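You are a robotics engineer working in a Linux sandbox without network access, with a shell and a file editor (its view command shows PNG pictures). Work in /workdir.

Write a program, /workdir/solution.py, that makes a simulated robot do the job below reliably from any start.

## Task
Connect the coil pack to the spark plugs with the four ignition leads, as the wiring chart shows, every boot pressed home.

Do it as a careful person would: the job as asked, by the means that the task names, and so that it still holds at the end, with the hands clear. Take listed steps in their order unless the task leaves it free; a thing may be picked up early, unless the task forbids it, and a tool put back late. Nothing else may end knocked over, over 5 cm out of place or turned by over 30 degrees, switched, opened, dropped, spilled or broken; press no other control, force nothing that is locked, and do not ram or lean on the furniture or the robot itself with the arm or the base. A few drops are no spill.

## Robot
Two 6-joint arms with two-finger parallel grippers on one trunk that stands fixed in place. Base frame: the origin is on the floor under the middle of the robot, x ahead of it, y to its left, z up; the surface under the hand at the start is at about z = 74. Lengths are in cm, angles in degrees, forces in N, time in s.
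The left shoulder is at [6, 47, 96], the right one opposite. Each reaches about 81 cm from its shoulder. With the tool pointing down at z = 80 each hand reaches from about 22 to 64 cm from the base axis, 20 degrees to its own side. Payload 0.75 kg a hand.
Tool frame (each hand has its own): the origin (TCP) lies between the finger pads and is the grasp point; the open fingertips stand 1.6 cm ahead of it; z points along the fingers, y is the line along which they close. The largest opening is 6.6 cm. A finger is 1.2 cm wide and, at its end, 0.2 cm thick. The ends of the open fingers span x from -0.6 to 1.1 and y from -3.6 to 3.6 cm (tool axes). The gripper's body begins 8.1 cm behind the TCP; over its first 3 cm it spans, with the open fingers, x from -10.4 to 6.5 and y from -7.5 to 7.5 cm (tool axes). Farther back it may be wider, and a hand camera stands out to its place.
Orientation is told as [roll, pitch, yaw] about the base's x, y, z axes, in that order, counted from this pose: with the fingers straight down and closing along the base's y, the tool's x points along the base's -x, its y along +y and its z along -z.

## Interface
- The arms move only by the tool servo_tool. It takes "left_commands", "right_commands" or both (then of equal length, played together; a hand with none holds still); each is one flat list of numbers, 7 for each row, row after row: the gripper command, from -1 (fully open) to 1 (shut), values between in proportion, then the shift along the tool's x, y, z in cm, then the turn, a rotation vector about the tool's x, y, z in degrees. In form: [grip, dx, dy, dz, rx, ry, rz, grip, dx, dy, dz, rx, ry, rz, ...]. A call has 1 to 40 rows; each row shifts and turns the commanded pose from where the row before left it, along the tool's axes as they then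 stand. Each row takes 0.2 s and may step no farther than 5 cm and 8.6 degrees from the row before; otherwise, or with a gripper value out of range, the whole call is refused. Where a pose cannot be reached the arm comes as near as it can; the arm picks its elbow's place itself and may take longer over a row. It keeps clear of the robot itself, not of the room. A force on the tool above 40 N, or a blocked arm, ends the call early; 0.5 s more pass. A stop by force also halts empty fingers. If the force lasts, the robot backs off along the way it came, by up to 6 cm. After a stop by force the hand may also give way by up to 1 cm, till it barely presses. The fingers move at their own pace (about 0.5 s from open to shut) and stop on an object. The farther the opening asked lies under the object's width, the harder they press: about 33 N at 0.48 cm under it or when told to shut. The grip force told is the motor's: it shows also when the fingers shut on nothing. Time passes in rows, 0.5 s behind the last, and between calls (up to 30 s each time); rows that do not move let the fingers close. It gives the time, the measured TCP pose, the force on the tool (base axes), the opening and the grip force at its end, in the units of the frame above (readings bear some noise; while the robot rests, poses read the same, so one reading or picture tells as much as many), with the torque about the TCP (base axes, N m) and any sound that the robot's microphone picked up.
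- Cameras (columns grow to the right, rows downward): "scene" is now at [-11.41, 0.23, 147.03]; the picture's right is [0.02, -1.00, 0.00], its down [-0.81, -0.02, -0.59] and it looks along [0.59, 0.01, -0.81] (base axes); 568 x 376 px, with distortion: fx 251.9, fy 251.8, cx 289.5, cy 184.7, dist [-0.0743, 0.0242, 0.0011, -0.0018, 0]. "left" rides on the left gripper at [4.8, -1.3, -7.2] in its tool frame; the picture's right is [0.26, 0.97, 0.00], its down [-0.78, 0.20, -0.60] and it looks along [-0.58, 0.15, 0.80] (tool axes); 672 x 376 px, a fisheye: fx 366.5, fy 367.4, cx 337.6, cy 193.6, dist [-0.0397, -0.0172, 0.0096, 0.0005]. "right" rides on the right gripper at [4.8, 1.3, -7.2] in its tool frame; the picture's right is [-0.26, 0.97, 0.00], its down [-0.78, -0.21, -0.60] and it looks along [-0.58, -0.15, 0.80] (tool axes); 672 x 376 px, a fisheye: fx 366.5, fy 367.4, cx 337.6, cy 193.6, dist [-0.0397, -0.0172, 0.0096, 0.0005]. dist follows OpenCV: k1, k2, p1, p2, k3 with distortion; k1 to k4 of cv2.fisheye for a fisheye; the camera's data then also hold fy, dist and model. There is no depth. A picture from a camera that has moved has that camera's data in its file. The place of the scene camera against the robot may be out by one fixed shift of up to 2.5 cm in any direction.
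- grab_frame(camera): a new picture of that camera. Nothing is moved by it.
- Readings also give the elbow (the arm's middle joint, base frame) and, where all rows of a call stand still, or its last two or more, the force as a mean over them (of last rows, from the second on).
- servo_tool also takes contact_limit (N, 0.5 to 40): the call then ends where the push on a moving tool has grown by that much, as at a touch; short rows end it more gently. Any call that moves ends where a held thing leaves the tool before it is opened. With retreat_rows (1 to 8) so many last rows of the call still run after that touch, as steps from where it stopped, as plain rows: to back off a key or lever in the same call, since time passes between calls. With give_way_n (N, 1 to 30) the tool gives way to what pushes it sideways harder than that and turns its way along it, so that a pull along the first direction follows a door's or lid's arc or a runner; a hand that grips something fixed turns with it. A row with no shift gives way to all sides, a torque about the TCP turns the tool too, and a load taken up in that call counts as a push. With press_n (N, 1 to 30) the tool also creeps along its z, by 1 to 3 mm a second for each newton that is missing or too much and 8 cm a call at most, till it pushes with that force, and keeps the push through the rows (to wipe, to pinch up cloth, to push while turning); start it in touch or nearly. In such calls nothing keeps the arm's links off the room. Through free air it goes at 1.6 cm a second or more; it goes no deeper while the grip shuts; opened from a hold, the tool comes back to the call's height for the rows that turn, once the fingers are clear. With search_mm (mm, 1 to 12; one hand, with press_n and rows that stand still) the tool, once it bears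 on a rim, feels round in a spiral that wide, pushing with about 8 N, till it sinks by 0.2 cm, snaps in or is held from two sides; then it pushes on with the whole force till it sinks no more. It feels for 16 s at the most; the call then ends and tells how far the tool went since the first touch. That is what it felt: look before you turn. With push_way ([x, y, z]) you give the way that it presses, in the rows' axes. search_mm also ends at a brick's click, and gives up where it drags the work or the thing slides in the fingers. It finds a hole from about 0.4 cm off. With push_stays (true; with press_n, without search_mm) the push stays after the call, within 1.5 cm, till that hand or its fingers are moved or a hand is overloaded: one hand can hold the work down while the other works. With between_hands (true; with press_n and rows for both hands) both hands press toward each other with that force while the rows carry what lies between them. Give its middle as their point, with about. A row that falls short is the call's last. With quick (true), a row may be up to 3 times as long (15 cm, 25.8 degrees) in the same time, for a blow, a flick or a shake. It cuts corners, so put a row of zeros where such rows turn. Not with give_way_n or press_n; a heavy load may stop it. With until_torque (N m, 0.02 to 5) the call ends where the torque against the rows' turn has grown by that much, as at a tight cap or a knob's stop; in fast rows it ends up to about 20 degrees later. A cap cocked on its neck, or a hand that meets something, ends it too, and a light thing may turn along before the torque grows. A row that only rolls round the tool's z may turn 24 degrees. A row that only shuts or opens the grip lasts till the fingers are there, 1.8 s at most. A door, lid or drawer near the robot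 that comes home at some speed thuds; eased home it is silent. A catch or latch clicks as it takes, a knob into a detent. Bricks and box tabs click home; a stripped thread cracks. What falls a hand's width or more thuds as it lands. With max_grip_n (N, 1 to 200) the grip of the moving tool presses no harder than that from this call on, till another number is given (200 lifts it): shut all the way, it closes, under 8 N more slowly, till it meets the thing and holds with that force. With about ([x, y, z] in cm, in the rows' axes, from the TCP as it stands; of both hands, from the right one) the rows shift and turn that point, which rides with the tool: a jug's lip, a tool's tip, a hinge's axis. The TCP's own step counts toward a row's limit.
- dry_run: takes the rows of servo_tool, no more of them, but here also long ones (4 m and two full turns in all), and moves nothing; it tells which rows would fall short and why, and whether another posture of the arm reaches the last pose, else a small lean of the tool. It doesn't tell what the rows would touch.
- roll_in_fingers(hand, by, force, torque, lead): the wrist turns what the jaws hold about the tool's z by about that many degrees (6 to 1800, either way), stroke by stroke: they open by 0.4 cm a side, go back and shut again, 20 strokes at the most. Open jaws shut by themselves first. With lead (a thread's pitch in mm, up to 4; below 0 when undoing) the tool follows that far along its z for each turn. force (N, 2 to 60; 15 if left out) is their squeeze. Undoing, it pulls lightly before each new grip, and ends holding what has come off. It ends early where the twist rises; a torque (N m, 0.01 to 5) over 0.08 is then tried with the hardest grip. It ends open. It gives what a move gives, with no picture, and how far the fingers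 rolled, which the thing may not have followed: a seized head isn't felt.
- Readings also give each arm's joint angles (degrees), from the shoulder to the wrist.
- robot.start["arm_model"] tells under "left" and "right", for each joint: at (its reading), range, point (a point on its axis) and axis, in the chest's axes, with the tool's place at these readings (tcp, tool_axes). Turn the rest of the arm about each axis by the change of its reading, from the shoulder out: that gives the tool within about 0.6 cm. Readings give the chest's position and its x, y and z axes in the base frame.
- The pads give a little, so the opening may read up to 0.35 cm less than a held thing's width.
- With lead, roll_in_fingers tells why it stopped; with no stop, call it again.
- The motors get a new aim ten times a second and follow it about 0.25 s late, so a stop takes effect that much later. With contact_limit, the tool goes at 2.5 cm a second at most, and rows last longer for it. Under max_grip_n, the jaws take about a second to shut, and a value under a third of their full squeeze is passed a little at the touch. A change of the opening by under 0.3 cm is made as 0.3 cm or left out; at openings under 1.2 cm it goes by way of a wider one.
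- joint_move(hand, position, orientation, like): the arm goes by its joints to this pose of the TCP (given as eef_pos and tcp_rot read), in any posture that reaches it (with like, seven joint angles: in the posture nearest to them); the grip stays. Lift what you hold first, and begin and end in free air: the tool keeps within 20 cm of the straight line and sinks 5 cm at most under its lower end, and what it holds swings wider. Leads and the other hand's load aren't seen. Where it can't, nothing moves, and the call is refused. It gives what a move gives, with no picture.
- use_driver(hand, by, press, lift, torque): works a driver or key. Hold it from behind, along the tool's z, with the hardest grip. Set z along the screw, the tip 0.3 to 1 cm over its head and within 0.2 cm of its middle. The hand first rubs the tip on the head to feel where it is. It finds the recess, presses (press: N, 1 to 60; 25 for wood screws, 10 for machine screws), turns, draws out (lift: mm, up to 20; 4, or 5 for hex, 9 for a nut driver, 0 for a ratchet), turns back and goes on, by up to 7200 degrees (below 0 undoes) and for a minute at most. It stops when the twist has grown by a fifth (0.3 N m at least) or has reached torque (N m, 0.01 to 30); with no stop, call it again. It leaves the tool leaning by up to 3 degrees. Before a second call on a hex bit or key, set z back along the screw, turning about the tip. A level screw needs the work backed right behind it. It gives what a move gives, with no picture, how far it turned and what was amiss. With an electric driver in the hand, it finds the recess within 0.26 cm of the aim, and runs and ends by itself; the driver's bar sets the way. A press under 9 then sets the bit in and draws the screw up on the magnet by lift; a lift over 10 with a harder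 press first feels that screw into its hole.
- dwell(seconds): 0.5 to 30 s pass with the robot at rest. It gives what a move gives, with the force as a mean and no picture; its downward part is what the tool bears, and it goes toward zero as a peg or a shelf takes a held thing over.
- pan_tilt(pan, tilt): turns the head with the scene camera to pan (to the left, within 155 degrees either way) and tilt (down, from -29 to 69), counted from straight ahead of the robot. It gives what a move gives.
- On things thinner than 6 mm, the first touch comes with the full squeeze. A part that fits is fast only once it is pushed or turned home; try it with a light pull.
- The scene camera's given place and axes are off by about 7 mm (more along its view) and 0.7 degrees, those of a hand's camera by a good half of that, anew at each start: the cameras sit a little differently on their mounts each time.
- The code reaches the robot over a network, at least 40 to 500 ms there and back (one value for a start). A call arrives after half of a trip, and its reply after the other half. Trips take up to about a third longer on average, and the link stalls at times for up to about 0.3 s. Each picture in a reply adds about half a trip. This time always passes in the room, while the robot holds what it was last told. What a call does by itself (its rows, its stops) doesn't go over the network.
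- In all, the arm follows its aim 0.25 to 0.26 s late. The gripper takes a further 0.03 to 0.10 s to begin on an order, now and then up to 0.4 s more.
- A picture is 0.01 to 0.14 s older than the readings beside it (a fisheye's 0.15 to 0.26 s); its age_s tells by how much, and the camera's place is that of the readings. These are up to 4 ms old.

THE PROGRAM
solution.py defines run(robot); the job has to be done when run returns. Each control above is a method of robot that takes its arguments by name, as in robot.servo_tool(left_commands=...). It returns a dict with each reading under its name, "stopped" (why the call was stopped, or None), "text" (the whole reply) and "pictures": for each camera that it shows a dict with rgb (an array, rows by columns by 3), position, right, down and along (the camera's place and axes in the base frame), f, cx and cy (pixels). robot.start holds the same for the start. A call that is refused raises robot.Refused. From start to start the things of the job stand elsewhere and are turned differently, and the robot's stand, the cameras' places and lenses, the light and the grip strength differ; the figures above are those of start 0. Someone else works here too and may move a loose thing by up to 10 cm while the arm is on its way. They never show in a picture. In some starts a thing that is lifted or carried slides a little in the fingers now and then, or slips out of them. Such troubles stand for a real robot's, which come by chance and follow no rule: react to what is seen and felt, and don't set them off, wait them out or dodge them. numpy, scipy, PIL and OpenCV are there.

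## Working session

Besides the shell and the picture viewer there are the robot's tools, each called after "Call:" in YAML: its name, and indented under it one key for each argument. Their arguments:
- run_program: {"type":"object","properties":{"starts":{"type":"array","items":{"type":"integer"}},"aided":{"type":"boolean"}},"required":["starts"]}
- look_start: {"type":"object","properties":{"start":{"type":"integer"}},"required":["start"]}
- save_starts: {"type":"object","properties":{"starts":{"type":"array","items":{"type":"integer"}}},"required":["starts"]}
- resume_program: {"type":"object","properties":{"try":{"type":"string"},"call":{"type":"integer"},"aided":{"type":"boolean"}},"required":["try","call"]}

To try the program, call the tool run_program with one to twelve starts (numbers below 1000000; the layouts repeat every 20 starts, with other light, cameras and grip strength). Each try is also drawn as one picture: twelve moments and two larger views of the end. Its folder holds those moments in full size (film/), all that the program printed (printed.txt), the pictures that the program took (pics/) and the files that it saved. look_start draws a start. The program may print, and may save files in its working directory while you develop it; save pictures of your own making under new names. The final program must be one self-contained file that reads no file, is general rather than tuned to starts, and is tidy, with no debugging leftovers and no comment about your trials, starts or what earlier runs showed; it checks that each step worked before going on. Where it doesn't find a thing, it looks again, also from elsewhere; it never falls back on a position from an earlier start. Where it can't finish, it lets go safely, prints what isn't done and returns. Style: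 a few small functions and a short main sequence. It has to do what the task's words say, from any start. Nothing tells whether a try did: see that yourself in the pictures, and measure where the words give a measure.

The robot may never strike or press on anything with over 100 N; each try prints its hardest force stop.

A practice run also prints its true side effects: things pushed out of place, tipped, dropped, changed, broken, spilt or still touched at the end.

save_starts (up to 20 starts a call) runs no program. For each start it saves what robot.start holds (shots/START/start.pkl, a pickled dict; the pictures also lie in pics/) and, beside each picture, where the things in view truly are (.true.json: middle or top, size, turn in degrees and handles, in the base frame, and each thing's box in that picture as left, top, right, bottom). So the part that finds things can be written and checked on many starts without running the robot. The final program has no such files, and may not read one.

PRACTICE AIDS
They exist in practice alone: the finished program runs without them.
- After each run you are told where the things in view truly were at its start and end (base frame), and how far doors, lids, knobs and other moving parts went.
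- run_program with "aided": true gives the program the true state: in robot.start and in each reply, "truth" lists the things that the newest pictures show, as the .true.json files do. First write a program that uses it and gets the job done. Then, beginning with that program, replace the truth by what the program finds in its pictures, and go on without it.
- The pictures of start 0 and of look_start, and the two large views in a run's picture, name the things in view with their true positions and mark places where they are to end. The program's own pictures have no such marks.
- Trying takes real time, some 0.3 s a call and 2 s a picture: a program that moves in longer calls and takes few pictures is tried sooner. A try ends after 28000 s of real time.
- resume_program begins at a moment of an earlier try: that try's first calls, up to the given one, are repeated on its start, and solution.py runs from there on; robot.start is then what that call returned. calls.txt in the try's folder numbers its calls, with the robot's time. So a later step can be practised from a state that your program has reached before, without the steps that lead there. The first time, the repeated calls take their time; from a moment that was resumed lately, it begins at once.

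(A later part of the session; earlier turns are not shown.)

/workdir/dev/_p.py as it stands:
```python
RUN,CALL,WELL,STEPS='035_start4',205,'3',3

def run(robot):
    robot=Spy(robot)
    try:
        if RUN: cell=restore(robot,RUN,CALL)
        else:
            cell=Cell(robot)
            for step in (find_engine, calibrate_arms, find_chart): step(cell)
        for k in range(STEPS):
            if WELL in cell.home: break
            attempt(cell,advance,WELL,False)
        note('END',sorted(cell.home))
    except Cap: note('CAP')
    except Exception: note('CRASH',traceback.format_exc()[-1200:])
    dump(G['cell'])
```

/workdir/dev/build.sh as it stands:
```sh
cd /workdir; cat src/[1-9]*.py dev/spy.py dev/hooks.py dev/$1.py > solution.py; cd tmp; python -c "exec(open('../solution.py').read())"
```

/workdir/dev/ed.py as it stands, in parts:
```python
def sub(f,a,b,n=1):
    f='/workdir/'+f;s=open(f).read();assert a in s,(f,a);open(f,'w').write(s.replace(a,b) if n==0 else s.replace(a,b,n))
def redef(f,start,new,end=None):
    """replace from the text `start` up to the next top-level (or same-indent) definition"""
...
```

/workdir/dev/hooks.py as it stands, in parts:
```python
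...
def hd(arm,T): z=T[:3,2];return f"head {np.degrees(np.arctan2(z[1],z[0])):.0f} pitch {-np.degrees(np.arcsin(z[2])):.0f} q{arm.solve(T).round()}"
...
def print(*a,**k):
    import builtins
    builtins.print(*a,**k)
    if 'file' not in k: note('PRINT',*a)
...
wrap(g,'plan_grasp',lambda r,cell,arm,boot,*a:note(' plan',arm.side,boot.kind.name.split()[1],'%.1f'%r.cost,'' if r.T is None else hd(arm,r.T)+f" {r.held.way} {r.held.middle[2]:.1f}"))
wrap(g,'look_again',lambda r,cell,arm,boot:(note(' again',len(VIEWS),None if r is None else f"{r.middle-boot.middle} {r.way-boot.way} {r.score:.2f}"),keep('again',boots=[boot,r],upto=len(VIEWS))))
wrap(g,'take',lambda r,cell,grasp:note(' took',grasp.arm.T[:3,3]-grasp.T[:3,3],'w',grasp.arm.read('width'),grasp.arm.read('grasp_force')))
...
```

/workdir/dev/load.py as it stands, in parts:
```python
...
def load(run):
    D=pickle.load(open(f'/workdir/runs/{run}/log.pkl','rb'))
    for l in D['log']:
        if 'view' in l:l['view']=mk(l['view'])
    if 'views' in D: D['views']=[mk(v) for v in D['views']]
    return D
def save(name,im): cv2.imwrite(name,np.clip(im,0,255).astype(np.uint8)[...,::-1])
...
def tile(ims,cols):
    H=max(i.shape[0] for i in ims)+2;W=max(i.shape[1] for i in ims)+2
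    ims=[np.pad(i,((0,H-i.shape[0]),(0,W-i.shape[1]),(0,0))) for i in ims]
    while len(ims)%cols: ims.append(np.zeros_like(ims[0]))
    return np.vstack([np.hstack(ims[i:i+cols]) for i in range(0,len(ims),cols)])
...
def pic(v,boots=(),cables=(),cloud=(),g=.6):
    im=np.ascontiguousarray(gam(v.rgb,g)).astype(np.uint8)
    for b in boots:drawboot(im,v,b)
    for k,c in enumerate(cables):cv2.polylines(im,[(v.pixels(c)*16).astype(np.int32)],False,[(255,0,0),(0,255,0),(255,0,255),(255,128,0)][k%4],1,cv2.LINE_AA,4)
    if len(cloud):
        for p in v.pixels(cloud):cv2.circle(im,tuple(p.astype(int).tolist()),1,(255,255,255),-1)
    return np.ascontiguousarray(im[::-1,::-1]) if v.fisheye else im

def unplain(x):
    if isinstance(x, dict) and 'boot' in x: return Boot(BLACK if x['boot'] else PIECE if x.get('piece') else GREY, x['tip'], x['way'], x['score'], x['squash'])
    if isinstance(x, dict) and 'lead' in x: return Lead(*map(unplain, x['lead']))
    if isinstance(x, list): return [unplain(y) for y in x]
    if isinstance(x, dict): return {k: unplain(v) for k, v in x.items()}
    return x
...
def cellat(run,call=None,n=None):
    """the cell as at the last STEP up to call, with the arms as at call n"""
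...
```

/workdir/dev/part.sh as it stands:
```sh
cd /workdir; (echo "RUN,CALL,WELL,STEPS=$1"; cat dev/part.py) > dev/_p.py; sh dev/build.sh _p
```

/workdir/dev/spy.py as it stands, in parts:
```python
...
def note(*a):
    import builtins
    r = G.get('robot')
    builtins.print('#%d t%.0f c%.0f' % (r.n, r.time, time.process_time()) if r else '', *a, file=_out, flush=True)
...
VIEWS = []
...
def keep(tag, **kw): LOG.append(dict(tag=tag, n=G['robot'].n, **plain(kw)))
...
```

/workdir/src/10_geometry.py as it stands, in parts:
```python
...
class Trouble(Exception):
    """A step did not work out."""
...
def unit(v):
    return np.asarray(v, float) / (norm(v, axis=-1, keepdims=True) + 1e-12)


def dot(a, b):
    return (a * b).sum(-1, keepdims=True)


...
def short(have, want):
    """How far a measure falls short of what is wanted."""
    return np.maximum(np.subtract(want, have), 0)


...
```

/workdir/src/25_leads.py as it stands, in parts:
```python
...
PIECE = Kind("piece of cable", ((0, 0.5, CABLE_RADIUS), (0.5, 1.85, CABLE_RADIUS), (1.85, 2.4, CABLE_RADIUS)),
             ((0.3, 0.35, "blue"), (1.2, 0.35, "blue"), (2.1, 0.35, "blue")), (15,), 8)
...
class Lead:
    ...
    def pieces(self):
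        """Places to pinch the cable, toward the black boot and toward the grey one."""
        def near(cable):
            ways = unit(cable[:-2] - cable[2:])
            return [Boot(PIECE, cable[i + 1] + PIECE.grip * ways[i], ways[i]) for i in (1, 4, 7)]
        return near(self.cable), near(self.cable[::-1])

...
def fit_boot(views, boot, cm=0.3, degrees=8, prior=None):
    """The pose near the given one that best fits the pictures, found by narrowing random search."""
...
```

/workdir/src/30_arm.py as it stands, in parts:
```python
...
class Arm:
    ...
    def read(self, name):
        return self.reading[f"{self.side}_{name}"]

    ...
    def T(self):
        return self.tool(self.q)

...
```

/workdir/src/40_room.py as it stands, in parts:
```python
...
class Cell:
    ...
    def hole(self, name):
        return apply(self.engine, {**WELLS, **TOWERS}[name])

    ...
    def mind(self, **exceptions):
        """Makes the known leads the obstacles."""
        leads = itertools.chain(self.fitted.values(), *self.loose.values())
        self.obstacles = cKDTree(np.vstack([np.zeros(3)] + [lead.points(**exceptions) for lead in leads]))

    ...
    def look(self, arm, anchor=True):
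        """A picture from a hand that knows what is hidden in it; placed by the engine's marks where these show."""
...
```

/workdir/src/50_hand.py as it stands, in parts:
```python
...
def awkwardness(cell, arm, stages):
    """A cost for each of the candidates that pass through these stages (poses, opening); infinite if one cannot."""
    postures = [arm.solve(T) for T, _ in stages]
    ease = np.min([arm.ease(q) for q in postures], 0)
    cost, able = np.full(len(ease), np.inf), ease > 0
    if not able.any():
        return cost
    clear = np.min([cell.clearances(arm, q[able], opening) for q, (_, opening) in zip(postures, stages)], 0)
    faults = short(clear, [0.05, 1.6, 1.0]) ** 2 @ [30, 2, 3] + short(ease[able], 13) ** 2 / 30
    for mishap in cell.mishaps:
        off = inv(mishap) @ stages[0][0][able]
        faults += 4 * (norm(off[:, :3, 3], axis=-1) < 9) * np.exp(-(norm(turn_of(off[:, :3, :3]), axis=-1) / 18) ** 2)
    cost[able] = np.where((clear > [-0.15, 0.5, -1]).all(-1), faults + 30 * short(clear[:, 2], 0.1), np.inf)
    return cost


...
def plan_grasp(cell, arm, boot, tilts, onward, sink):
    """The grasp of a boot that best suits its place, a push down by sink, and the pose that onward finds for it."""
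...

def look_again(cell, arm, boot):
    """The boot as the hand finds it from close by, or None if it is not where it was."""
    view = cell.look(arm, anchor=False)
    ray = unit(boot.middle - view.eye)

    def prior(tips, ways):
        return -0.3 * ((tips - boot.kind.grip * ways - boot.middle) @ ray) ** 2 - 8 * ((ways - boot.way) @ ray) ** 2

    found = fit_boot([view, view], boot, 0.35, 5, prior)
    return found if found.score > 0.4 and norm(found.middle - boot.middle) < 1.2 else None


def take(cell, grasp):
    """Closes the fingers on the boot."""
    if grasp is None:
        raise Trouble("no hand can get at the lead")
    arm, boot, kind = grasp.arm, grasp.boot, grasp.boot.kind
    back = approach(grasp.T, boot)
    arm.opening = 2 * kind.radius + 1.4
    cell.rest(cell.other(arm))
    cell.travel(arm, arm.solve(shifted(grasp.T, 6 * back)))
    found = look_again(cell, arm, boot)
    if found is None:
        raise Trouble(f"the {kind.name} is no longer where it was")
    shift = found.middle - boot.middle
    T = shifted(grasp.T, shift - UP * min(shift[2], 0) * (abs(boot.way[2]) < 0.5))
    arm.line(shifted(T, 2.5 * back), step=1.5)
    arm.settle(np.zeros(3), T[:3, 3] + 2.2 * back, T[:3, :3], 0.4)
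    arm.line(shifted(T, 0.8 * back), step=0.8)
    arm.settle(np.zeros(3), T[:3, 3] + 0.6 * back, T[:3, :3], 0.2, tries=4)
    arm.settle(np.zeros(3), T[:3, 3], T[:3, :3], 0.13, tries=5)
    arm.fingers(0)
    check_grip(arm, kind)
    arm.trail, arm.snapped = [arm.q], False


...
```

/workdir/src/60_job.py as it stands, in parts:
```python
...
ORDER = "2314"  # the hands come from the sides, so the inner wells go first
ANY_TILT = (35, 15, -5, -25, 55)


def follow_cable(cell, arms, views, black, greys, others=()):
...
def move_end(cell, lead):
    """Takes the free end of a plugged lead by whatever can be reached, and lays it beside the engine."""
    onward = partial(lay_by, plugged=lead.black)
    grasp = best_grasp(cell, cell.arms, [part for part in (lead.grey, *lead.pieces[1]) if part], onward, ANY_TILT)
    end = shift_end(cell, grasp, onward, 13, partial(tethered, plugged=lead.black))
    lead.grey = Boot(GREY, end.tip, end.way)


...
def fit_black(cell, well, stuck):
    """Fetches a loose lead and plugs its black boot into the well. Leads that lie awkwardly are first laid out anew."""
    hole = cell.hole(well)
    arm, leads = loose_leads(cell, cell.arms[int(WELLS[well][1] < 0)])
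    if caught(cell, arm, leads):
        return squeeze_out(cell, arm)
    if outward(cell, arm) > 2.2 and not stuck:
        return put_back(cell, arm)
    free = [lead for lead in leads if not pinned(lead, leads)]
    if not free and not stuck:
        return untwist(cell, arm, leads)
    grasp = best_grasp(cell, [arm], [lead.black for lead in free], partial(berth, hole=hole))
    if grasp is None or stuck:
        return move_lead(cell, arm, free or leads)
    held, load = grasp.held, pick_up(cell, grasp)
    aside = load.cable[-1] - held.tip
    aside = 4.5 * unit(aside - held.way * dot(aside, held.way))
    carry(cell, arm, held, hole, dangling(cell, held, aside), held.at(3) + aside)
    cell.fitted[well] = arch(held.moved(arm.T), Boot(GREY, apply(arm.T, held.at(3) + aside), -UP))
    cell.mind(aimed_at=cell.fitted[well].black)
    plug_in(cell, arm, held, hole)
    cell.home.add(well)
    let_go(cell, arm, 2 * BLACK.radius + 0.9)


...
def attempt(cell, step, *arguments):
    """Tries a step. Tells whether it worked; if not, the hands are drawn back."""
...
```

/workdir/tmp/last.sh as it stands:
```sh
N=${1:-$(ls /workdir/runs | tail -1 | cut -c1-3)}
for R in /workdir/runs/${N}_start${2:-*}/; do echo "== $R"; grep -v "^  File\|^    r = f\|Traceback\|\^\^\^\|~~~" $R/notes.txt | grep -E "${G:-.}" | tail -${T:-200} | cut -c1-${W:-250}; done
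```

View /workdir/tmp/a.png

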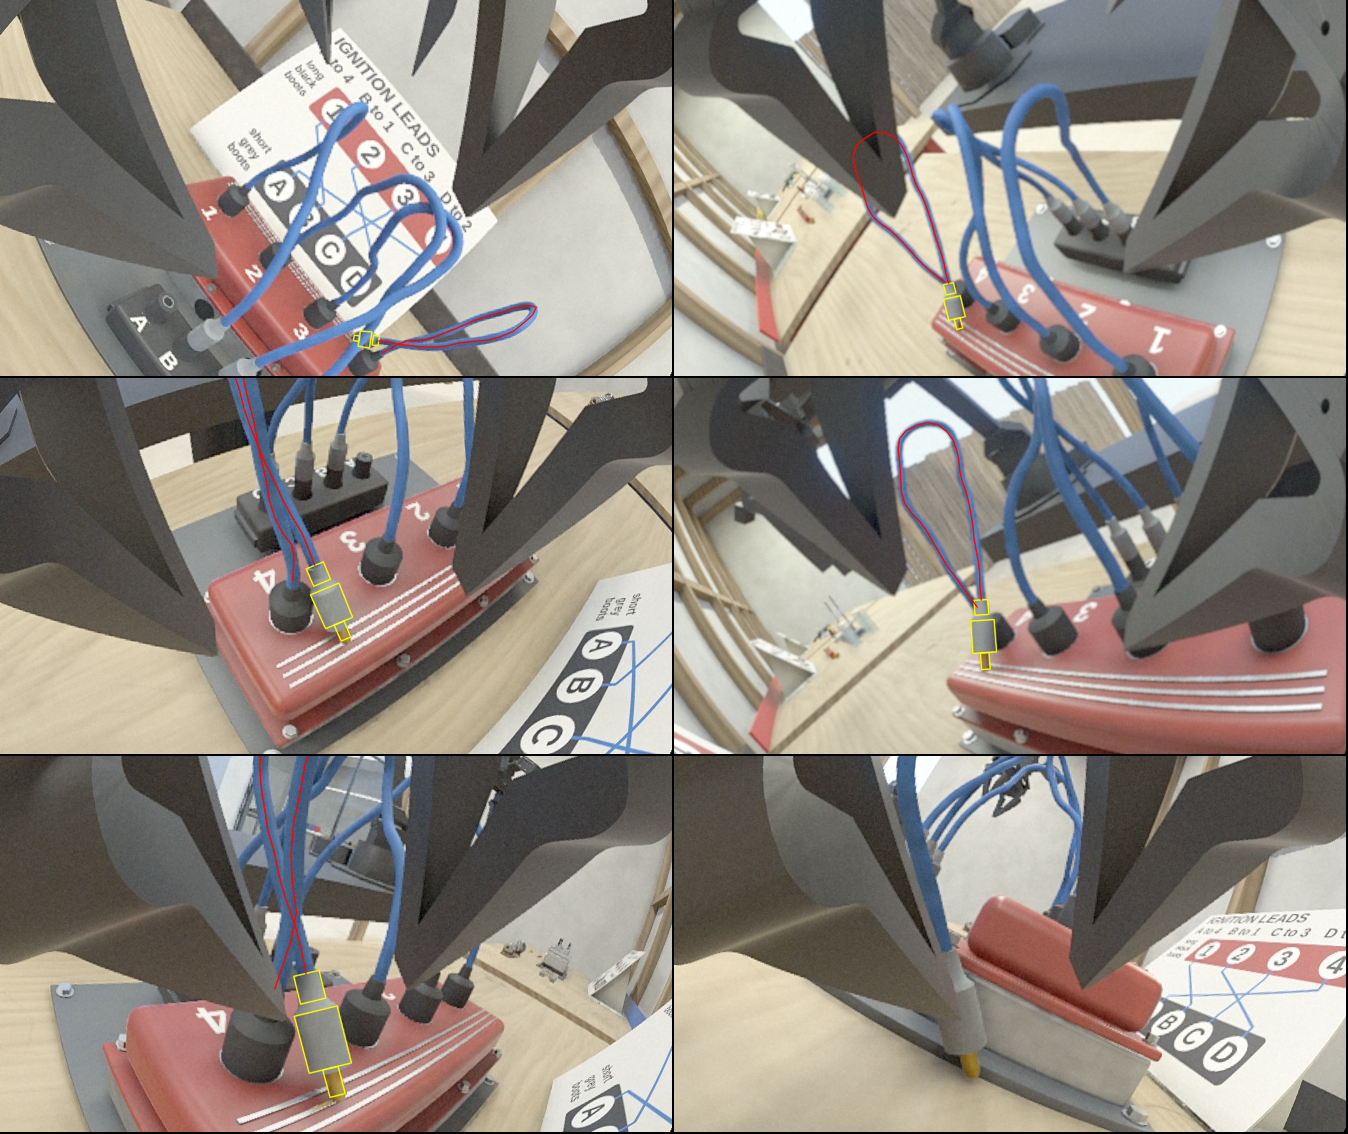

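```bash
cd /workdir && cat > tmp/costs.py <<'E'
import glob,re
rows=[]
for f in sorted(glob.glob('/workdir/runs/0[3-9]*/notes.txt')):
    if int(f.split('/')[3][:3])<30: continue
    for st in re.split(r'\n(?=#\d+ t\d+ c\d+ STEP)',open(f).read())[1:]:
        head=st.split('MOVE_')[0]
        pl=[(float(m[2]),m[1]) for m in re.findall(r' plan (\w+) (\w+) ([\d.]+|inf)',head)]
        if not pl or 'MOVE_' in st or 'UNTWIST' in st: continue
        c,k=min(pl)
        sb=re.findall(r'Setback: (.{0,70})',st)
        rows.append((k,c,f.split('/')[3],sb[:1]))
for k in ('grey','black'):
    R=sorted(r for r in rows if r[0]==k)
    print(k,len(R),'low ok',sum(r[1]<10 and not r[3] for r in R))
    for r in R:
        if r[1]>=(12 if k=='grey' else 22) or r[3]: print('  ',r[1:])
E
python tmp/costs.py
cat > solution.py <<'E'
import numpy as np, cv2
def run(robot):
    s=robot.start
    print(s['text'][:1800])
    ims=[robot.grab_frame(camera=c)['pictures'][c]['rgb'] for c in ('scene','right','left')]
    cv2.imwrite('sheet.png',np.hstack(ims)[...,::-1])
E
```

```text
grey 77 low ok 60
   (5.2, '035_start4', ['the right hand has no room to plug in the short grey boot'])
   (8.2, '058_start38', ['the right arm was stopped (stopped in row 7 (right hand): the arm was '])
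   (9.8, '035_start19', ['the right arm was stopped (stopped in row 2 (right hand): the force on'])
   (12.3, '058_start35', [])
   (21.3, '058_start25', [])
   (27.7, '035_start6', [])
   (30.6, '058_start35', [])
   (34.6, '050_start31', ['the right arm was stopped (stopped in row 5 (right hand): the force on'])
   (38.2, '058_start38', ['the short grey boot is no longer where it was'])
   (39.3, '058_start38', ['the right arm was stopped (stopped in row 1 (right hand): the force on'])
   (39.4, '058_start38', ['the right hand does not hold the short grey boot properly'])
   (39.7, '058_start38', ['the short grey boot is no longer where it was'])
   (41.9, '058_start38', ['the right hand does not hold the short grey boot properly'])
   (49.9, '058_start38', ['the right arm was stopped (stopped in row 11 (right hand): the held th'])
black 75 low ok 70
   (1.3, '058_start37', ['the right hand has no room to plug in the long black boot'])
   (24.3, '035_start6', [])
```

Call:
resume_program:
  try: "058_start38"
  call: 995
  aided: true

```text
start 38: the program ran to its end; ended at 2329 s after 3 calls; force stops 1, the hardest at 40 N; side effects: ht coil is still touched; ht lead is still touched; picture: runs/059_start38/film.png
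truly, at the start (base frame, cm): blue ignition lead middle [49.3, 40.8, 74.6]; long black boot middle [36.1, 37.3, 75.3], turned -65.0 degrees; short grey boot middle [39.9, 33.8, 74.8], turned -65.0 degrees; blue ignition lead middle [39.0, 20.4, 74.6]; long black boot middle [25.7, 23.3, 75.3], turned -92.0 degrees; short grey boot middle [27.4, 18.4, 74.8], turned -92.0 degrees; blue ignition lead middle [41.6, -30.0, 74.6]; long black boot middle [28.9, -25.5, 75.3], turned -98.0 degrees; short grey boot middle [29.7, -30.6, 74.8], turned -100.0 degrees; blue ignition lead middle [49.7, -35.6, 75.1]; long black boot middle [37.2, -40.2, 75.3], turned 104.0 degrees; short grey boot middle [41.0, -42.2, 74.9], turned 136.0 degrees
truly, at the end (base frame, cm): blue ignition lead middle [41.3, 1.4, 92.3]; long black boot middle [48.0, 5.5, 80.2], turned -148.0 degrees; short grey boot middle [35.5, -3.2, 80.8], turned 111.0 degrees; blue ignition lead middle [41.3, -5.1, 92.3]; long black boot middle [48.0, -1.5, 80.2], turned -113.0 degrees; short grey boot middle [35.5, -10.4, 80.8], turned -95.0 degrees; blue ignition lead middle [40.7, -6.7, 91.7]; long black boot middle [48.0, -8.5, 80.2], turned 5.0 degrees; short grey boot middle [35.5, -6.8, 80.8], turned -115.0 degrees; blue ignition lead middle [38.2, -14.1, 91.2]; long black boot middle [48.0, -15.5, 80.2], turned 175.0 degrees; short grey boot middle [36.5, -14.2, 86.3], turned 27.0 degrees; wiring chart middle [72.0, 1.5, 87.3], turned -88.0 degrees
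time: 2327.7
left_eef_pos: [28.93, 39.31, 103.75]
left_tcp_rot: [-2.3, -2.4, -19.3]
left_contact_force: [1.9, -1.2, 0.6]
left_wrist_torque: [-0.02, 0.01, 0.03]
left_width: 6.61
left_grasp_force: 0.0
left_joint angles: [16.6, -23.5, 0.0, 117.7, 2.4, 83.6, -3.1]
left_elbow: [-0.2, 48.89, 125.9]
right_eef_pos: [36.84, -15.25, 87.8]
right_tcp_rot: [6.4, -15.7, -54.4]
right_contact_force: [9.1, 6.8, -2.9]
right_wrist_torque: [-0.13, 0.1, -0.08]
right_width: 1.06
right_grasp_force: 27.7
right_joint angles: [53.3, 22.8, 0.0, 96.0, -19.3, 61.2, 116.2]
right_elbow: [16.21, -33.3, 121.3]
right joints allow a turn about the tool's z of: [50.0, -290.0]
chest position: [0.0, -0.03, 96.0]
chest axes: [[1.0, 0.0, -0.0001], [0.0, 1.0, 0.0], [0.0001, 0.0, 1.0]]
head pan, tilt: [0.1, 51.9]
stops so far: 2, the hardest at 40 N
stopped in row 7 (right hand): the arm was blocked; the commanded pose is now the measured one
```

```bash
cd /workdir && cp runs/059_start38/sheet.png tmp/a.png && python - <<'E'
import cv2
im=cv2.imread('/workdir/tmp/a.png');s=cv2.resize(im[40:260,160:480],None,fx=3,fy=3,interpolation=cv2.INTER_CUBIC)
import numpy as np
r=im[::-1,568:568+672][:,::-1];l=im[::-1,568+672:][:,::-1]
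top=np.hstack([r,l]);s=np.pad(s,((0,0),(0,top.shape[1]-s.shape[1]),(0,0)))
cv2.imwrite('/workdir/tmp/a.png',(255*(np.vstack([s,top])/255)**.7).astype('uint8'))
E
python - <<'E'
exec(open('/workdir/dev/load.py').read())
D=load('058_start38');print(D['start']['arm_model']['right']['range'])
E
```

```text
[[-175.0, 175.0], [-104.0, 70.0], [0.0, 0.0], [2.0, 178.0], [-175.0, 175.0], [-105.0, 126.0], [-175.0, 175.0]]
```

View /workdir/tmp/a.png

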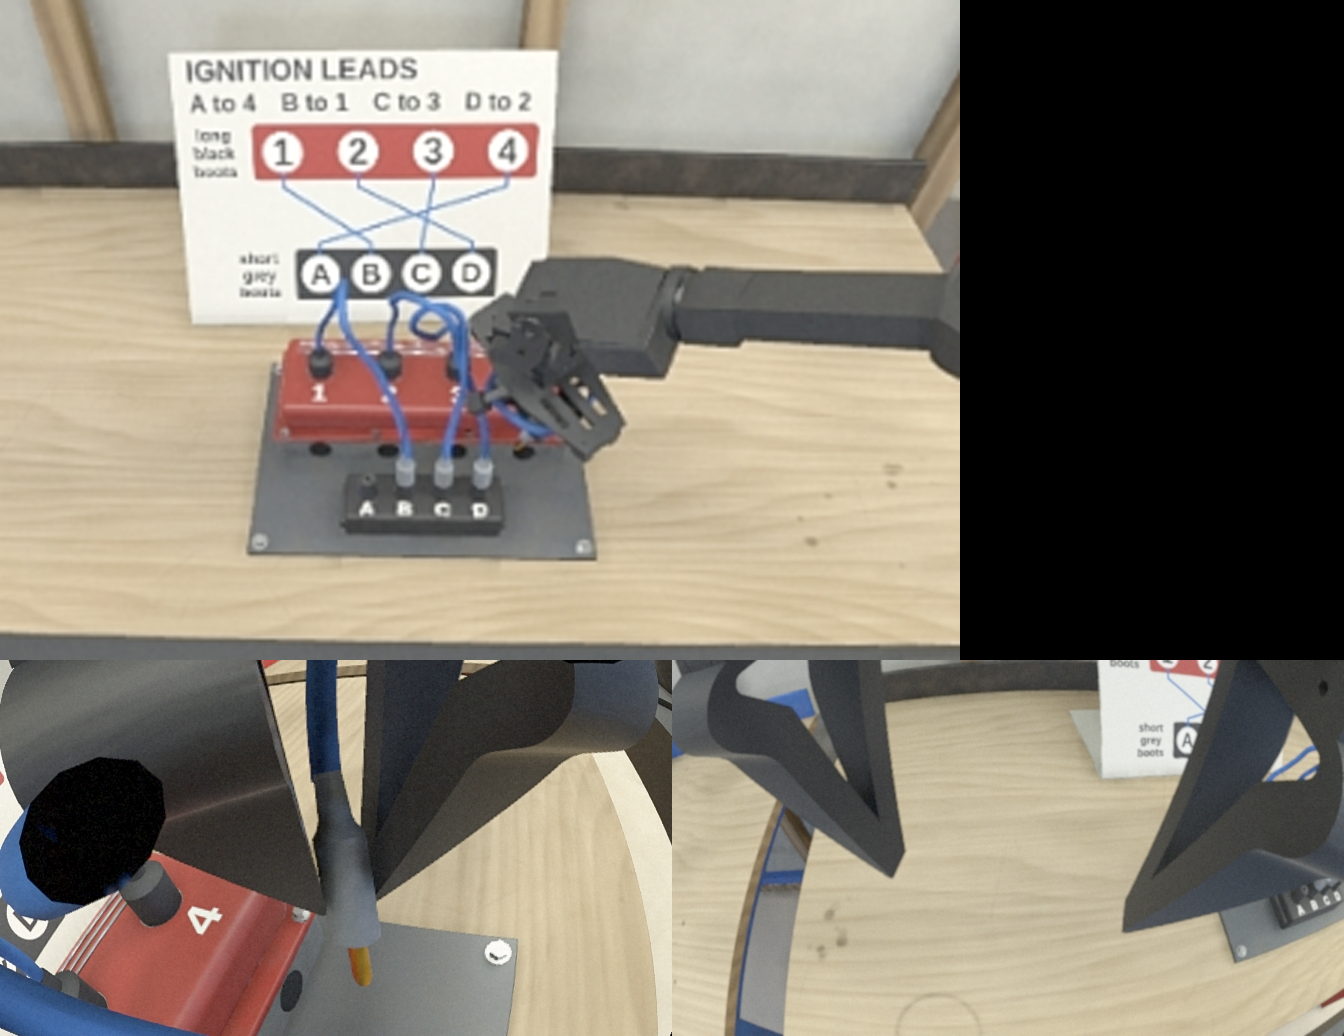

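```bash
cd /workdir && cat > tmp/turns.py <<'E'
import glob,re
for f in sorted(glob.glob('/workdir/runs/05[08]*/notes.txt')+glob.glob('/workdir/runs/035*/notes.txt')):
    for st in re.split(r'\n(?=#\d+ t\d+ c\d+ STEP)',open(f).read())[1:]:
        pl=[(float(m[1]),m[0],m[2]) for m in re.findall(r' plan (\w+) grey ([\d.]+) (head.*?\])',st)]
        ca=re.findall(r'carried (head.*?\])',st);ro=re.findall(r'route \w+ (\d+) clear (\[.*?\]).*roll',st)
        if pl and 'MOVE_' not in st and st.split()[4] in '4': print(f.split('/')[3][:11],st.split()[4],*min(pl),'->',ca[:1],ro[-1:] if ro else '', 'SETBACK' if 'Setback' in st else '')
E
python tmp/turns.py | sed 's/  */ /g'
```

```text
035_start0 4 10.0 right head 111 pitch 47 q[ 29. 47. 69. 48. 66. -120.] -> ['head -1 pitch 37 q[ 80. 49. 67. -58. 68. 106.]'] [('62', '[1.98 4.05 0.66]')] 
035_start13 4 3.8 right head 96 pitch 36 q[ 27. 50. 67. 62. 58. -99.] -> ['head 29 pitch 38 q[ 72. 46. 75. -66. 36. 90.]'] [('54', '[1.72 4.56 1.68]')] 
035_start19 4 9.8 right head 66 pitch 42 q[ 34. 34. 97. 77. 24. -108.] -> ['head 3 pitch 43 q[ 80. 55. 53. -49. 69. 92.]'] [('25', '[ 0.6 -0.8 0.22]')] SETBACK
035_start6 4 27.7 right head 5 pitch 39 q[ 61. 30. 129. -105. 42. 167.] -> ['head -16 pitch 43 q[ 78. 45. 70. -49. 75. 111.]'] [('25', '[0.36 3.15 1.56]')] 
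035_start9 4 5.3 right head 97 pitch 39 q[ 15. 51. 63. 55. 69. -104.] -> ['head -11 pitch 43 q[ 68. 47. 67. -52. 66. 101.]'] [('58', '[1.7 8.11 2.25]')] 
050_start20 4 7.6 right head 119 pitch 42 q[ 28. 50. 63. 50. 76. -103.] -> ['head -1 pitch 43 q[ 79. 48. 66. -51. 67. 100.]'] [('59', '[1.99 3. 1.95]')] 
050_start26 4 5.5 right head 127 pitch 41 q[ 24. 52. 61. 47. 85. -112.] -> ['head -16 pitch 43 q[ 78. 46. 70. -49. 75. 110.]'] [('62', '[1.73 5.1 0.24]')] 
050_start27 4 10.3 left head -113 pitch 43 q[ 38. 62. 39. 48. 72. -85.] -> ['head -80 pitch 43 q[ 44. 13. 130. 98. 25. -124.]'] [('31', '[1.32 5.1 0.47]')] 
050_start31 4 5.8 right head 116 pitch 42 q[ 21. 53. 58. 49. 80. -107.] -> ['head -16 pitch 43 q[ 73. 47. 68. -50. 72. 107.]'] [('61', '[1.82 5.21 1.33]')] 
050_start32 4 6.4 right head 88 pitch 40 q[ 22. 49. 66. 57. 56. -96.] -> ['head 4 pitch 44 q[ 69. 50. 61. -51. 57. 89.]'] [('52', '[1.19 5.25 1.88]')] 
050_start33 4 9.3 right head 96 pitch 38 q[ 27. 50. 66. 61. 58. -100.] -> ['head 9 pitch 38 q[ 76. 55. 55. -57. 59. 92.]'] [('54', '[1.27 4.18 1.97]')] 
058_start25 4 6.5 right head 87 pitch 33 q[ 20. 50. 69. 67. 57. -104.] -> ['head 4 pitch 38 q[ 70. 51. 64. -60. 57. 96.]'] [('57', '[1.53 6.95 2.13]')] 
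058_start34 4 7.4 right head 122 pitch 41 q[ 27. 52. 60. 50. 79. -106.] -> ['head -6 pitch 43 q[ 80. 50. 61. -49. 73. 102.]'] [('58', '[1.82 5.36 1.77]')] 
058_start35 4 30.6 right head 100 pitch 29 q[ 20. 50. 72. 68. 68. -116.] -> ['head 9 pitch 31 q[ 76. 47. 76. -73. 56. 111.]'] [('62', '[1.86 3.1 1.92]')] 
058_start37 4 6.7 right head 86 pitch 33 q[ 20. 49. 70. 68. 56. -105.] -> ['head 4 pitch 38 q[ 70. 50. 65. -60. 57. 97.]'] [('56', '[1.35 6.79 1.91]')] 
058_start38 4 39.3 right head 109 pitch 48 q[ 23. 44. 73. 46. 68. -153.] -> [] SETBACK
058_start38 4 41.9 right head 111 pitch 41 q[ 22. 47. 70. 52. 71. -162.] -> [] SETBACK
058_start38 4 49.9 right head 120 pitch 42 q[ 24. 53. 59. 48. 80. -160.] -> [] [('77', '[ 1.04 3.14 -0.04]')] SETBACK
058_start38 4 38.2 right head 54 pitch 13 q[ 30. 37. 119. 150. 56. 167.] -> [] SETBACK
058_start38 4 39.7 right head 56 pitch 15 q[ 29. 35. 119. 146. 52. 167.] -> [] SETBACK
058_start38 4 39.4 right head 110 pitch 33 q[ 20. 47. 75. 61. 73. -159.] -> [] SETBACK
058_start38 4 8.2 right head 71 pitch 31 q[ 14. 39. 122. 110. 50. 154.] -> [] [('44', '[1.99 3.27 1.86]')] SETBACK
058_start51 4 5.4 right head 115 pitch 42 q[ 20. 52. 60. 49. 79. -108.] -> ['head -16 pitch 43 q[ 73. 47. 68. -50. 73. 107.]'] [('59', '[1.71 5.2 1.55]')] 
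```

```bash
cd /workdir && cat > tmp/turns.py <<'E'
import glob,re,numpy as np
A=[];B=[]
for f in sorted(glob.glob('/workdir/runs/05[08]*/notes.txt')+glob.glob('/workdir/runs/035*/notes.txt')):
    for st in re.split(r'\n(?=#\d+ t\d+ c\d+ STEP)',open(f).read())[1:]:
        pl=[(float(m[2]),m[0],m[1],m[3]) for m in re.findall(r' plan (\w+) (\w+) ([\d.]+) head.*?q\[(.*?)\]',st.split('MOVE_')[-1])]
        ca=re.findall(r'carried head.*?q\[(.*?)\]',st)
        if pl and ca:
            q=np.array(min(pl)[3].split(),float);c=np.array(ca[0].split(),float)
            A.append((min(pl)[2],st.split()[4],q[3]+q[5],c[3]+c[5]))
for k in ('black','grey'):
    for w in '1234':
        R=np.array([a[2:] for a in A if a[:2]==(k,w)]);print(k,w,len(R),'grasp',np.percentile(R[:,0],[0,10,50,90,100]),'berth',np.percentile(R[:,1],[0,10,50,90,100]),'turn',np.percentile(abs(R[:,1]-R[:,0]),[50,90,100]))
E
python tmp/turns.py | sed 's/  */ /g'
cat > tmp/q.py <<'E'
exec(open('/workdir/dev/load.py').read())
D=load('058_start38')
ims=[]
for l in D['log']:
    if l['tag']=='again' and l['upto'] in (134,145,153,172):
        b=unplain(l['boots']);v=D['views'][l['upto']-1];boot=b[0]
        ray = unit(boot.middle - v.eye)
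        for along in (0,1):
            def prior(tips, ways):
                s=tips - boot.kind.grip * ways - boot.middle
                return -0.3 * (s @ ray) ** 2 - 8 * ((ways - boot.way) @ ray) ** 2-along*(s@boot.way)**2
            f=fit_boot([v,v],boot,0.35,5,prior);print(l['upto'],boot.kind.name,along,f.middle-boot.middle,f.score)
        im=pic(v,[boot,f]);ims.append(im)
save('/workdir/tmp/a.png',tile(ims,2))
E
python tmp/q.py
```

```text
black 1 18 grasp [-8. -3.2 30. 58.3 61. ] berth [-63. -59.2 -27. -22.4 -20. ] turn [61. 82.6 87. ]
black 2 18 grasp [-8. -8. 21. 40. 45.] berth [14. 16.7 19.5 48.1 53. ] turn [20.5 39.4 60. ]
black 3 19 grasp [-8. 10.8 36. 53.2 75. ] berth [-55. -46.4 -36. -18.8 -16. ] turn [68. 94.4 99. ]
black 4 18 grasp [-4. -1.2 25. 48.9 62. ] berth [-61. -56.3 -36. -16. -14. ] turn [ 59. 90.3 112. ]
grey 1 17 grasp [-109. -60.4 26. 47.4 65. ] berth [-36. -25.2 -22. 22.2 25. ] turn [47. 71.2 92. ]
grey 2 18 grasp [-29. -27. -20. 21. 22.] berth [-33. -28.2 -22.5 29.9 32. ] turn [ 2. 11.6 41. ]
grey 3 18 grasp [-54. -45.6 -34.5 -22. -14. ] berth [-35. -34. 49. 68.5 75. ] turn [ 72.5 108.7 129. ]
grey 4 16 grasp [-72. -62. -43.5 -34. 62. ] berth [-26. 29.5 45.5 59. 62. ] turn [ 81.5 118. 126. ]
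134 piece of cable 0 [-0.48 -0.14  1.19] 0.6623411334359073
134 piece of cable 1 [ 0.03  0.21 -0.09] 0.61201128259785
145 short grey boot 0 [-0.27  0.15  0.47] -0.005661406696237825
145 short grey boot 1 [-0.17  0.08 -0.07] -0.016179422862397597
153 short grey boot 0 [ 0.33 -0.17  0.08] 0.020198358873519506
153 short grey boot 1 [ 0.31 -0.21  0.07] 0.013913197803368055
172 piece of cable 0 [-0.36 -0.35  0.97] 0.7223055248333274
172 piece of cable 1 [-0.1  -0.06  0.02] 0.4729579887388718
```

View /workdir/tmp/a.png

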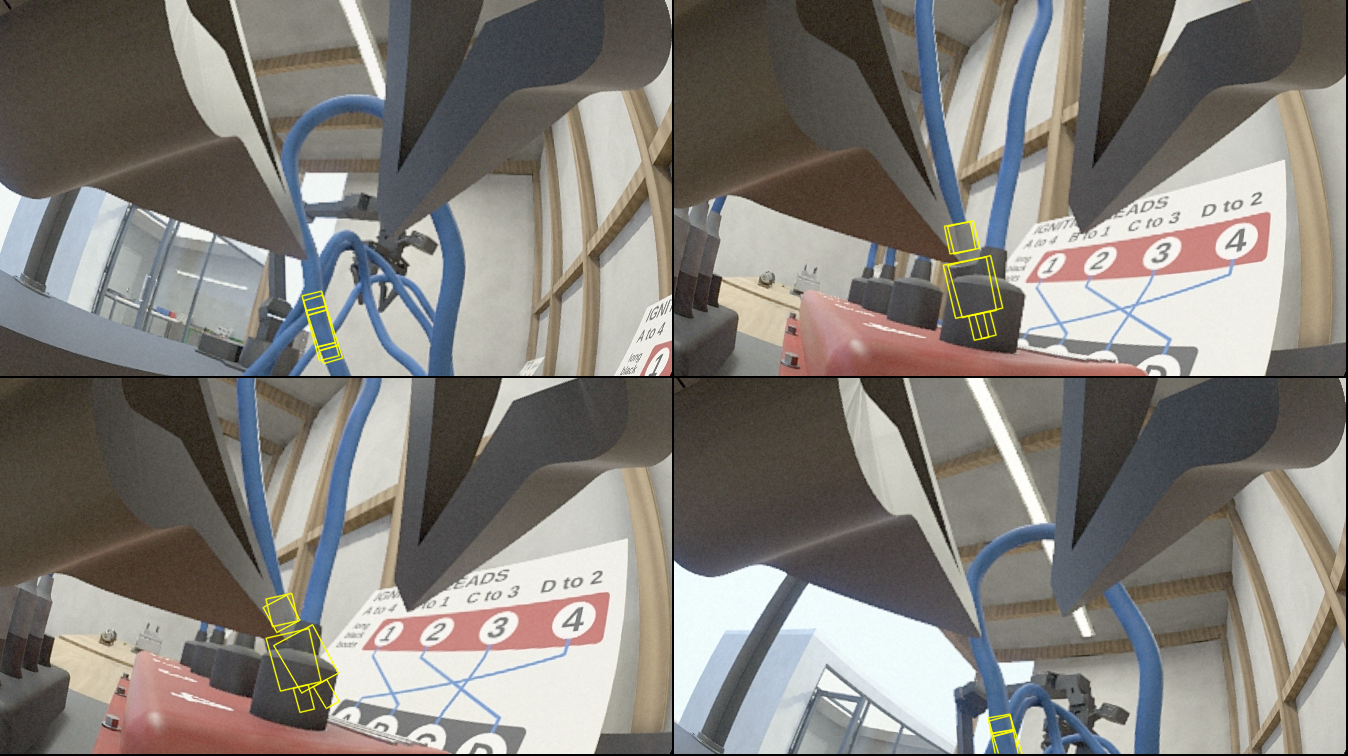

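```bash
cd /workdir && cat dev/ed.py && python - <<'E'
exec(open('dev/ed.py').read())
redef('src/50_hand.py','def look_again','''def look_again(cell, arm, boot):
    """How far the boot is from where it was thought to be, as the hand finds it from close by."""
    view = cell.look(arm, anchor=False)
    ray = unit(boot.middle - view.eye)

    def prior(tips, ways):
        return -0.3 * ((tips - boot.kind.grip * ways - boot.middle) @ ray) ** 2 - 8 * ((ways - boot.way) @ ray) ** 2

    found = fit_boot([view, view], boot, 0.35, 5, prior)
    shift = found.middle - boot.middle
    if boot.kind is PIECE:
        shift -= found.way * dot(shift, found.way)
    if found.score < 0.4 or norm(shift) > 1.2:
        raise Trouble(f"the {boot.kind.name} is not seen where it was")
    return shift
''')
sub('src/50_hand.py','''    found = look_again(cell, arm, boot)
    if found is None:
        raise Trouble(f"the {kind.name} is no longer where it was")
    shift = found.middle - boot.middle
''','''    shift = look_again(cell, arm, boot)
''')
sub('src/50_hand.py','''    for mishap in cell.mishaps:
''','''    faults += 0.5 * short(150, np.abs(postures[0][able, 3] + postures[0][able, 5]))  # unwinding would wrap the cable
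    for mishap in cell.mishaps:
''')
sub('src/60_job.py','''    if grasp is None or stuck:
        return move_end(cell, lead)''','''    if grasp is None or (grasp.cost > CRAMPED) != stuck:
        return move_end(cell, lead)''')
sub('src/60_job.py','''ANY_TILT = (35, 15, -5, -25, 55)
''','''ANY_TILT = (35, 15, -5, -25, 55)
CRAMPED = 32  # the cost of a grasp from which the fingers would rub on things
''')
sub('dev/hooks.py','''note(' again',len(VIEWS),None if r is None else f"{r.middle-boot.middle} {r.way-boot.way} {r.score:.2f}"),keep('again',boots=[boot,r],upto=len(VIEWS))''','''note(' again',len(VIEWS),r),keep('again',boots=[boot],upto=len(VIEWS))''')
E
cat > tmp/q.py <<'E'
exec(open('/workdir/dev/load.py').read())
for call in (579,982,1030):
    cell,D=cellat('058_start38',call);lead=cell.fitted['4'];cell.mishaps=[]
    print(call,lead.grey.tip,lead.grey.way)
    for name,parts,onward,tilts in (('direct',[lead.grey],partial(berth,hole=cell.hole('A')),None),('move',[lead.grey,*lead.pieces[1]],partial(lay_by,plugged=lead.black),ANY_TILT)):
        for arm in cell.arms:
            for p in parts:
                g=plan_grasp(cell,arm,p,tilts,onward,0)
                if g.T is not None:
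                    cell.mind(carried=p);T=onward(cell,arm,g.held)[0];cell.mind()
                    print(' ',name,arm.side,p.kind.name,'%.1f'%g.cost,hd(arm,g.T),g.held.way,'->',hd(arm,T),T[:3,3])
E
python tmp/q.py
```

```text
def sub(f,a,b,n=1):
    f='/workdir/'+f;s=open(f).read();assert a in s,(f,a);open(f,'w').write(s.replace(a,b) if n==0 else s.replace(a,b,n))
def redef(f,start,new,end=None):
    """replace from the text `start` up to the next top-level (or same-indent) definition"""
    import re
    f='/workdir/'+f;s=open(f).read();i=s.index(start);ind=len(start)-len(start.lstrip(' '))
    if end: j=s.index(end,i+1)
    else:
        m=re.compile(r'\n\n+(?= {0,%d}\S)'%ind).search(s,i);j=m.start()+1 if m else len(s)
    open(f,'w').write(s[:i]+new+s[j:])
579 [ 51.53 -13.2   81.65] [ 0.64  0.11 -0.76]
  direct right short grey boot 39.3 head 109 pitch 48 q[  23.   44.   73.   46.   68. -153.] [0.87 0.   0.5 ] -> head -5 pitch 30 q[ 77.  50.  78. -69.  66. 121.] [34.76  0.73 82.76]
  move right short grey boot 36.8 head 127 pitch 40 q[  22.   57.   51.   47.   90. -150.] [0.97 0.   0.26] -> head -100 pitch 75 q[ 25.  36.  98. -15.  56. -45.] [ 45.03 -33.34  76.39]
  move right piece of cable 16.3 head 126 pitch 12 q[  17.   60.   59.   70.  100. -162.] [ 1.    0.   -0.09] -> head 80 pitch 85 q[ 17.  30. 108.   7.  40. -68.] [ 44.98 -33.61  77.03]
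  move right piece of cable 54.1 head 131 pitch 12 q[  18.   56.   60.   68.  104. -157.] [ 1.    0.   -0.09] -> head 80 pitch 85 q[ 17.  31. 108.   7.  40. -68.] [ 44.99 -33.57  76.53]
  move right piece of cable 15.2 head 99 pitch 13 q[  17.   32.  103.   86.   76. -167.] [0.97 0.   0.26] -> head -100 pitch 75 q[ 25.  36.  98. -15.  56. -45.] [ 45.03 -33.34  76.39]
982 [ 46.17 -21.98  74.14] [ 0.62  0.14 -0.78]
  direct right short grey boot 9.4 head 140 pitch 62 q[  22.   45.   83.   27.   69. -167.] [0.87 0.   0.5 ] -> head -5 pitch 30 q[ 76.  50.  77. -70.  66. 121.] [35.19  0.7  82.51]
  move right short grey boot 7.8 head 153 pitch 48 q[  20.   55.   67.   29.   89. -166.] [0.97 0.   0.26] -> head -100 pitch 75 q[ 25.  36.  98. -15.  56. -45.] [ 45.03 -33.34  76.39]
  move right piece of cable 58.9 head 102 pitch 6 q[  5.  49. 107.  81.  87. 160.] [0.97 0.   0.26] -> head -100 pitch 75 q[ 25.  36.  98. -15.  56. -45.] [ 45.03 -33.34  76.39]
  move right piece of cable 10.9 head 145 pitch 38 q[  16.   41.   88.   38.   90. -163.] [ 1.    0.   -0.09] -> head 80 pitch 85 q[ 17.  31. 107.   7.  40. -68.] [ 44.99 -33.56  76.53]
  move right piece of cable 8.4 head 132 pitch 38 q[  16.   32.  101.   46.   81. -145.] [ 1.    0.   -0.09] -> head 80 pitch 85 q[ 17.  31. 107.   7.  40. -68.] [ 44.99 -33.56  76.53]
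1030 [ 46.31 -22.02  74.27] [ 0.81  0.08 -0.58]
  direct right short grey boot 27.9 head 84 pitch 72 q[  27.   33.  105.   26.   35. -167.] [0.8 0.  0.6] -> head -10 pitch 37 q[ 75.  50.  72. -59.  68. 114.] [35.28  0.72 82.56]
  move right short grey boot 11.0 head 145 pitch 65 q[  24.   44.   83.   23.   68. -167.] [0.97 0.   0.26] -> head -100 pitch 75 q[ 25.  36.  98. -15.  56. -45.] [ 45.07 -33.24  76.87]
  move right piece of cable 47.6 head 108 pitch 29 q[ 10.  43. 105.  67.  70. 155.] [0.97 0.   0.26] -> head -100 pitch 75 q[ 25.  36.  98. -15.  56. -45.] [ 45.05 -33.36  76.39]
  move right piece of cable 13.2 head 157 pitch 38 q[  20.   49.   79.   33.   95. -167.] [ 1.    0.   -0.09] -> head 80 pitch 85 q[ 17.  31. 107.   7.  40. -68.] [ 45.01 -33.59  76.53]
  move right piece of cable 8.1 head 131 pitch 47 q[  19.   31.  104.   42.   71. -148.] [0.97 0.   0.26] -> head -100 pitch 75 q[ 25.  36.  98. -15.  56. -45.] [ 45.05 -33.36  76.39]
```

```bash
cd /workdir && cat dev/part.py && sh dev/part.sh "'058_start38',579,'4',5"
```

```text
def run(robot):
    robot=Spy(robot)
    try:
        if RUN: cell=restore(robot,RUN,CALL)
        else:
            cell=Cell(robot)
            for step in (find_engine, calibrate_arms, find_chart): step(cell)
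        for k in range(STEPS):
            if WELL in cell.home: break
            attempt(cell,advance,WELL,False)
        note('END',sorted(cell.home))
    except Cap: note('CAP')
    except Exception: note('CRASH',traceback.format_exc()[-1200:])
    dump(G['cell'])
```

Call:
resume_program:
  try: "058_start38"
  call: 579
  aided: true

```text
start 38: the program ran to its end; ended at 1304 s after 0 calls; force stops 0; side effects: none; picture: runs/060_start38/film.png
truly, at the start (base frame, cm): blue ignition lead middle [49.3, 40.8, 74.6]; long black boot middle [36.1, 37.3, 75.3], turned -65.0 degrees; short grey boot middle [39.9, 33.8, 74.8], turned -65.0 degrees; blue ignition lead middle [39.0, 20.4, 74.6]; long black boot middle [25.7, 23.3, 75.3], turned -92.0 degrees; short grey boot middle [27.4, 18.4, 74.8], turned -92.0 degrees; blue ignition lead middle [41.6, -30.0, 74.6]; long black boot middle [28.9, -25.5, 75.3], turned -98.0 degrees; short grey boot middle [29.7, -30.6, 74.8], turned -100.0 degrees; blue ignition lead middle [49.7, -35.6, 75.1]; long black boot middle [37.2, -40.2, 75.3], turned 104.0 degrees; short grey boot middle [41.0, -42.2, 74.9], turned 136.0 degrees
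truly, at the end (base frame, cm): blue ignition lead middle [41.3, 1.4, 92.3]; long black boot middle [48.0, 5.5, 80.2], turned -148.0 degrees; short grey boot middle [35.5, -3.2, 80.8], turned 111.0 degrees; blue ignition lead middle [41.4, -5.3, 92.3]; long black boot middle [48.0, -1.5, 80.2], turned -113.0 degrees; short grey boot middle [35.5, -10.4, 80.8], turned -95.0 degrees; blue ignition lead middle [40.8, -7.1, 92.0]; long black boot middle [48.0, -8.5, 80.2], turned 5.0 degrees; short grey boot middle [35.5, -6.8, 80.8], turned -115.0 degrees; blue ignition lead middle [45.0, -15.9, 92.8]; long black boot middle [48.0, -15.5, 80.2], turned 168.0 degrees; short grey boot middle [50.1, -13.8, 83.2], turned 159.0 degrees
```

```bash
cd /workdir; W=200 sh tmp/last.sh | grep -v in_hole
```

```text
== /workdir/runs/060_start38/
#579 t0 c1 END ['1', '2', '3', '4', 'B', 'C', 'D']
```

```bash
cd /workdir && python - <<'E'
exec(open('dev/ed.py').read())
sub('dev/part.py','''            if WELL in cell.home: break
            attempt(cell,advance,WELL,False)
''','''            if WELL[-1] in cell.home: break
            attempt(cell,advance,WELL[0],False)
            if len(WELL)>1: attempt(cell,inspect)
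''')
E
sh dev/part.sh "'058_start38',579,'4A',4"
```

```text
(no output)
```

Call:
resume_program:
  try: "058_start38"
  call: 579
  aided: true

```text
start 38: the program ran to its end; ended at 1719 s after 181 calls; force stops 0; side effects: none; picture: runs/061_start38/film.png
truly, at the start (base frame, cm): blue ignition lead middle [49.3, 40.8, 74.6]; long black boot middle [36.1, 37.3, 75.3], turned -65.0 degrees; short grey boot middle [39.9, 33.8, 74.8], turned -65.0 degrees; blue ignition lead middle [39.0, 20.4, 74.6]; long black boot middle [25.7, 23.3, 75.3], turned -92.0 degrees; short grey boot middle [27.4, 18.4, 74.8], turned -92.0 degrees; blue ignition lead middle [41.6, -30.0, 74.6]; long black boot middle [28.9, -25.5, 75.3], turned -98.0 degrees; short grey boot middle [29.7, -30.6, 74.8], turned -100.0 degrees; blue ignition lead middle [49.7, -35.6, 75.1]; long black boot middle [37.2, -40.2, 75.3], turned 104.0 degrees; short grey boot middle [41.0, -42.2, 74.9], turned 136.0 degrees
truly, at the end (base frame, cm): blue ignition lead middle [41.9, 1.2, 92.3]; long black boot middle [48.0, 5.5, 80.2], turned -148.0 degrees; short grey boot middle [35.5, -3.2, 80.8], turned 113.0 degrees; blue ignition lead middle [41.4, -5.3, 92.3]; long black boot middle [48.0, -1.5, 80.2], turned -113.0 degrees; short grey boot middle [35.5, -10.4, 80.8], turned -95.0 degrees; blue ignition lead middle [40.8, -7.1, 92.0]; long black boot middle [48.0, -8.5, 80.2], turned 5.0 degrees; short grey boot middle [35.5, -6.8, 80.8], turned -115.0 degrees; blue ignition lead middle [38.6, -10.6, 88.9]; long black boot middle [48.0, -15.5, 80.2], turned 168.0 degrees; short grey boot middle [35.5, 0.4, 80.9], turned -81.0 degrees
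Setback: the short grey boot is not in sight
```

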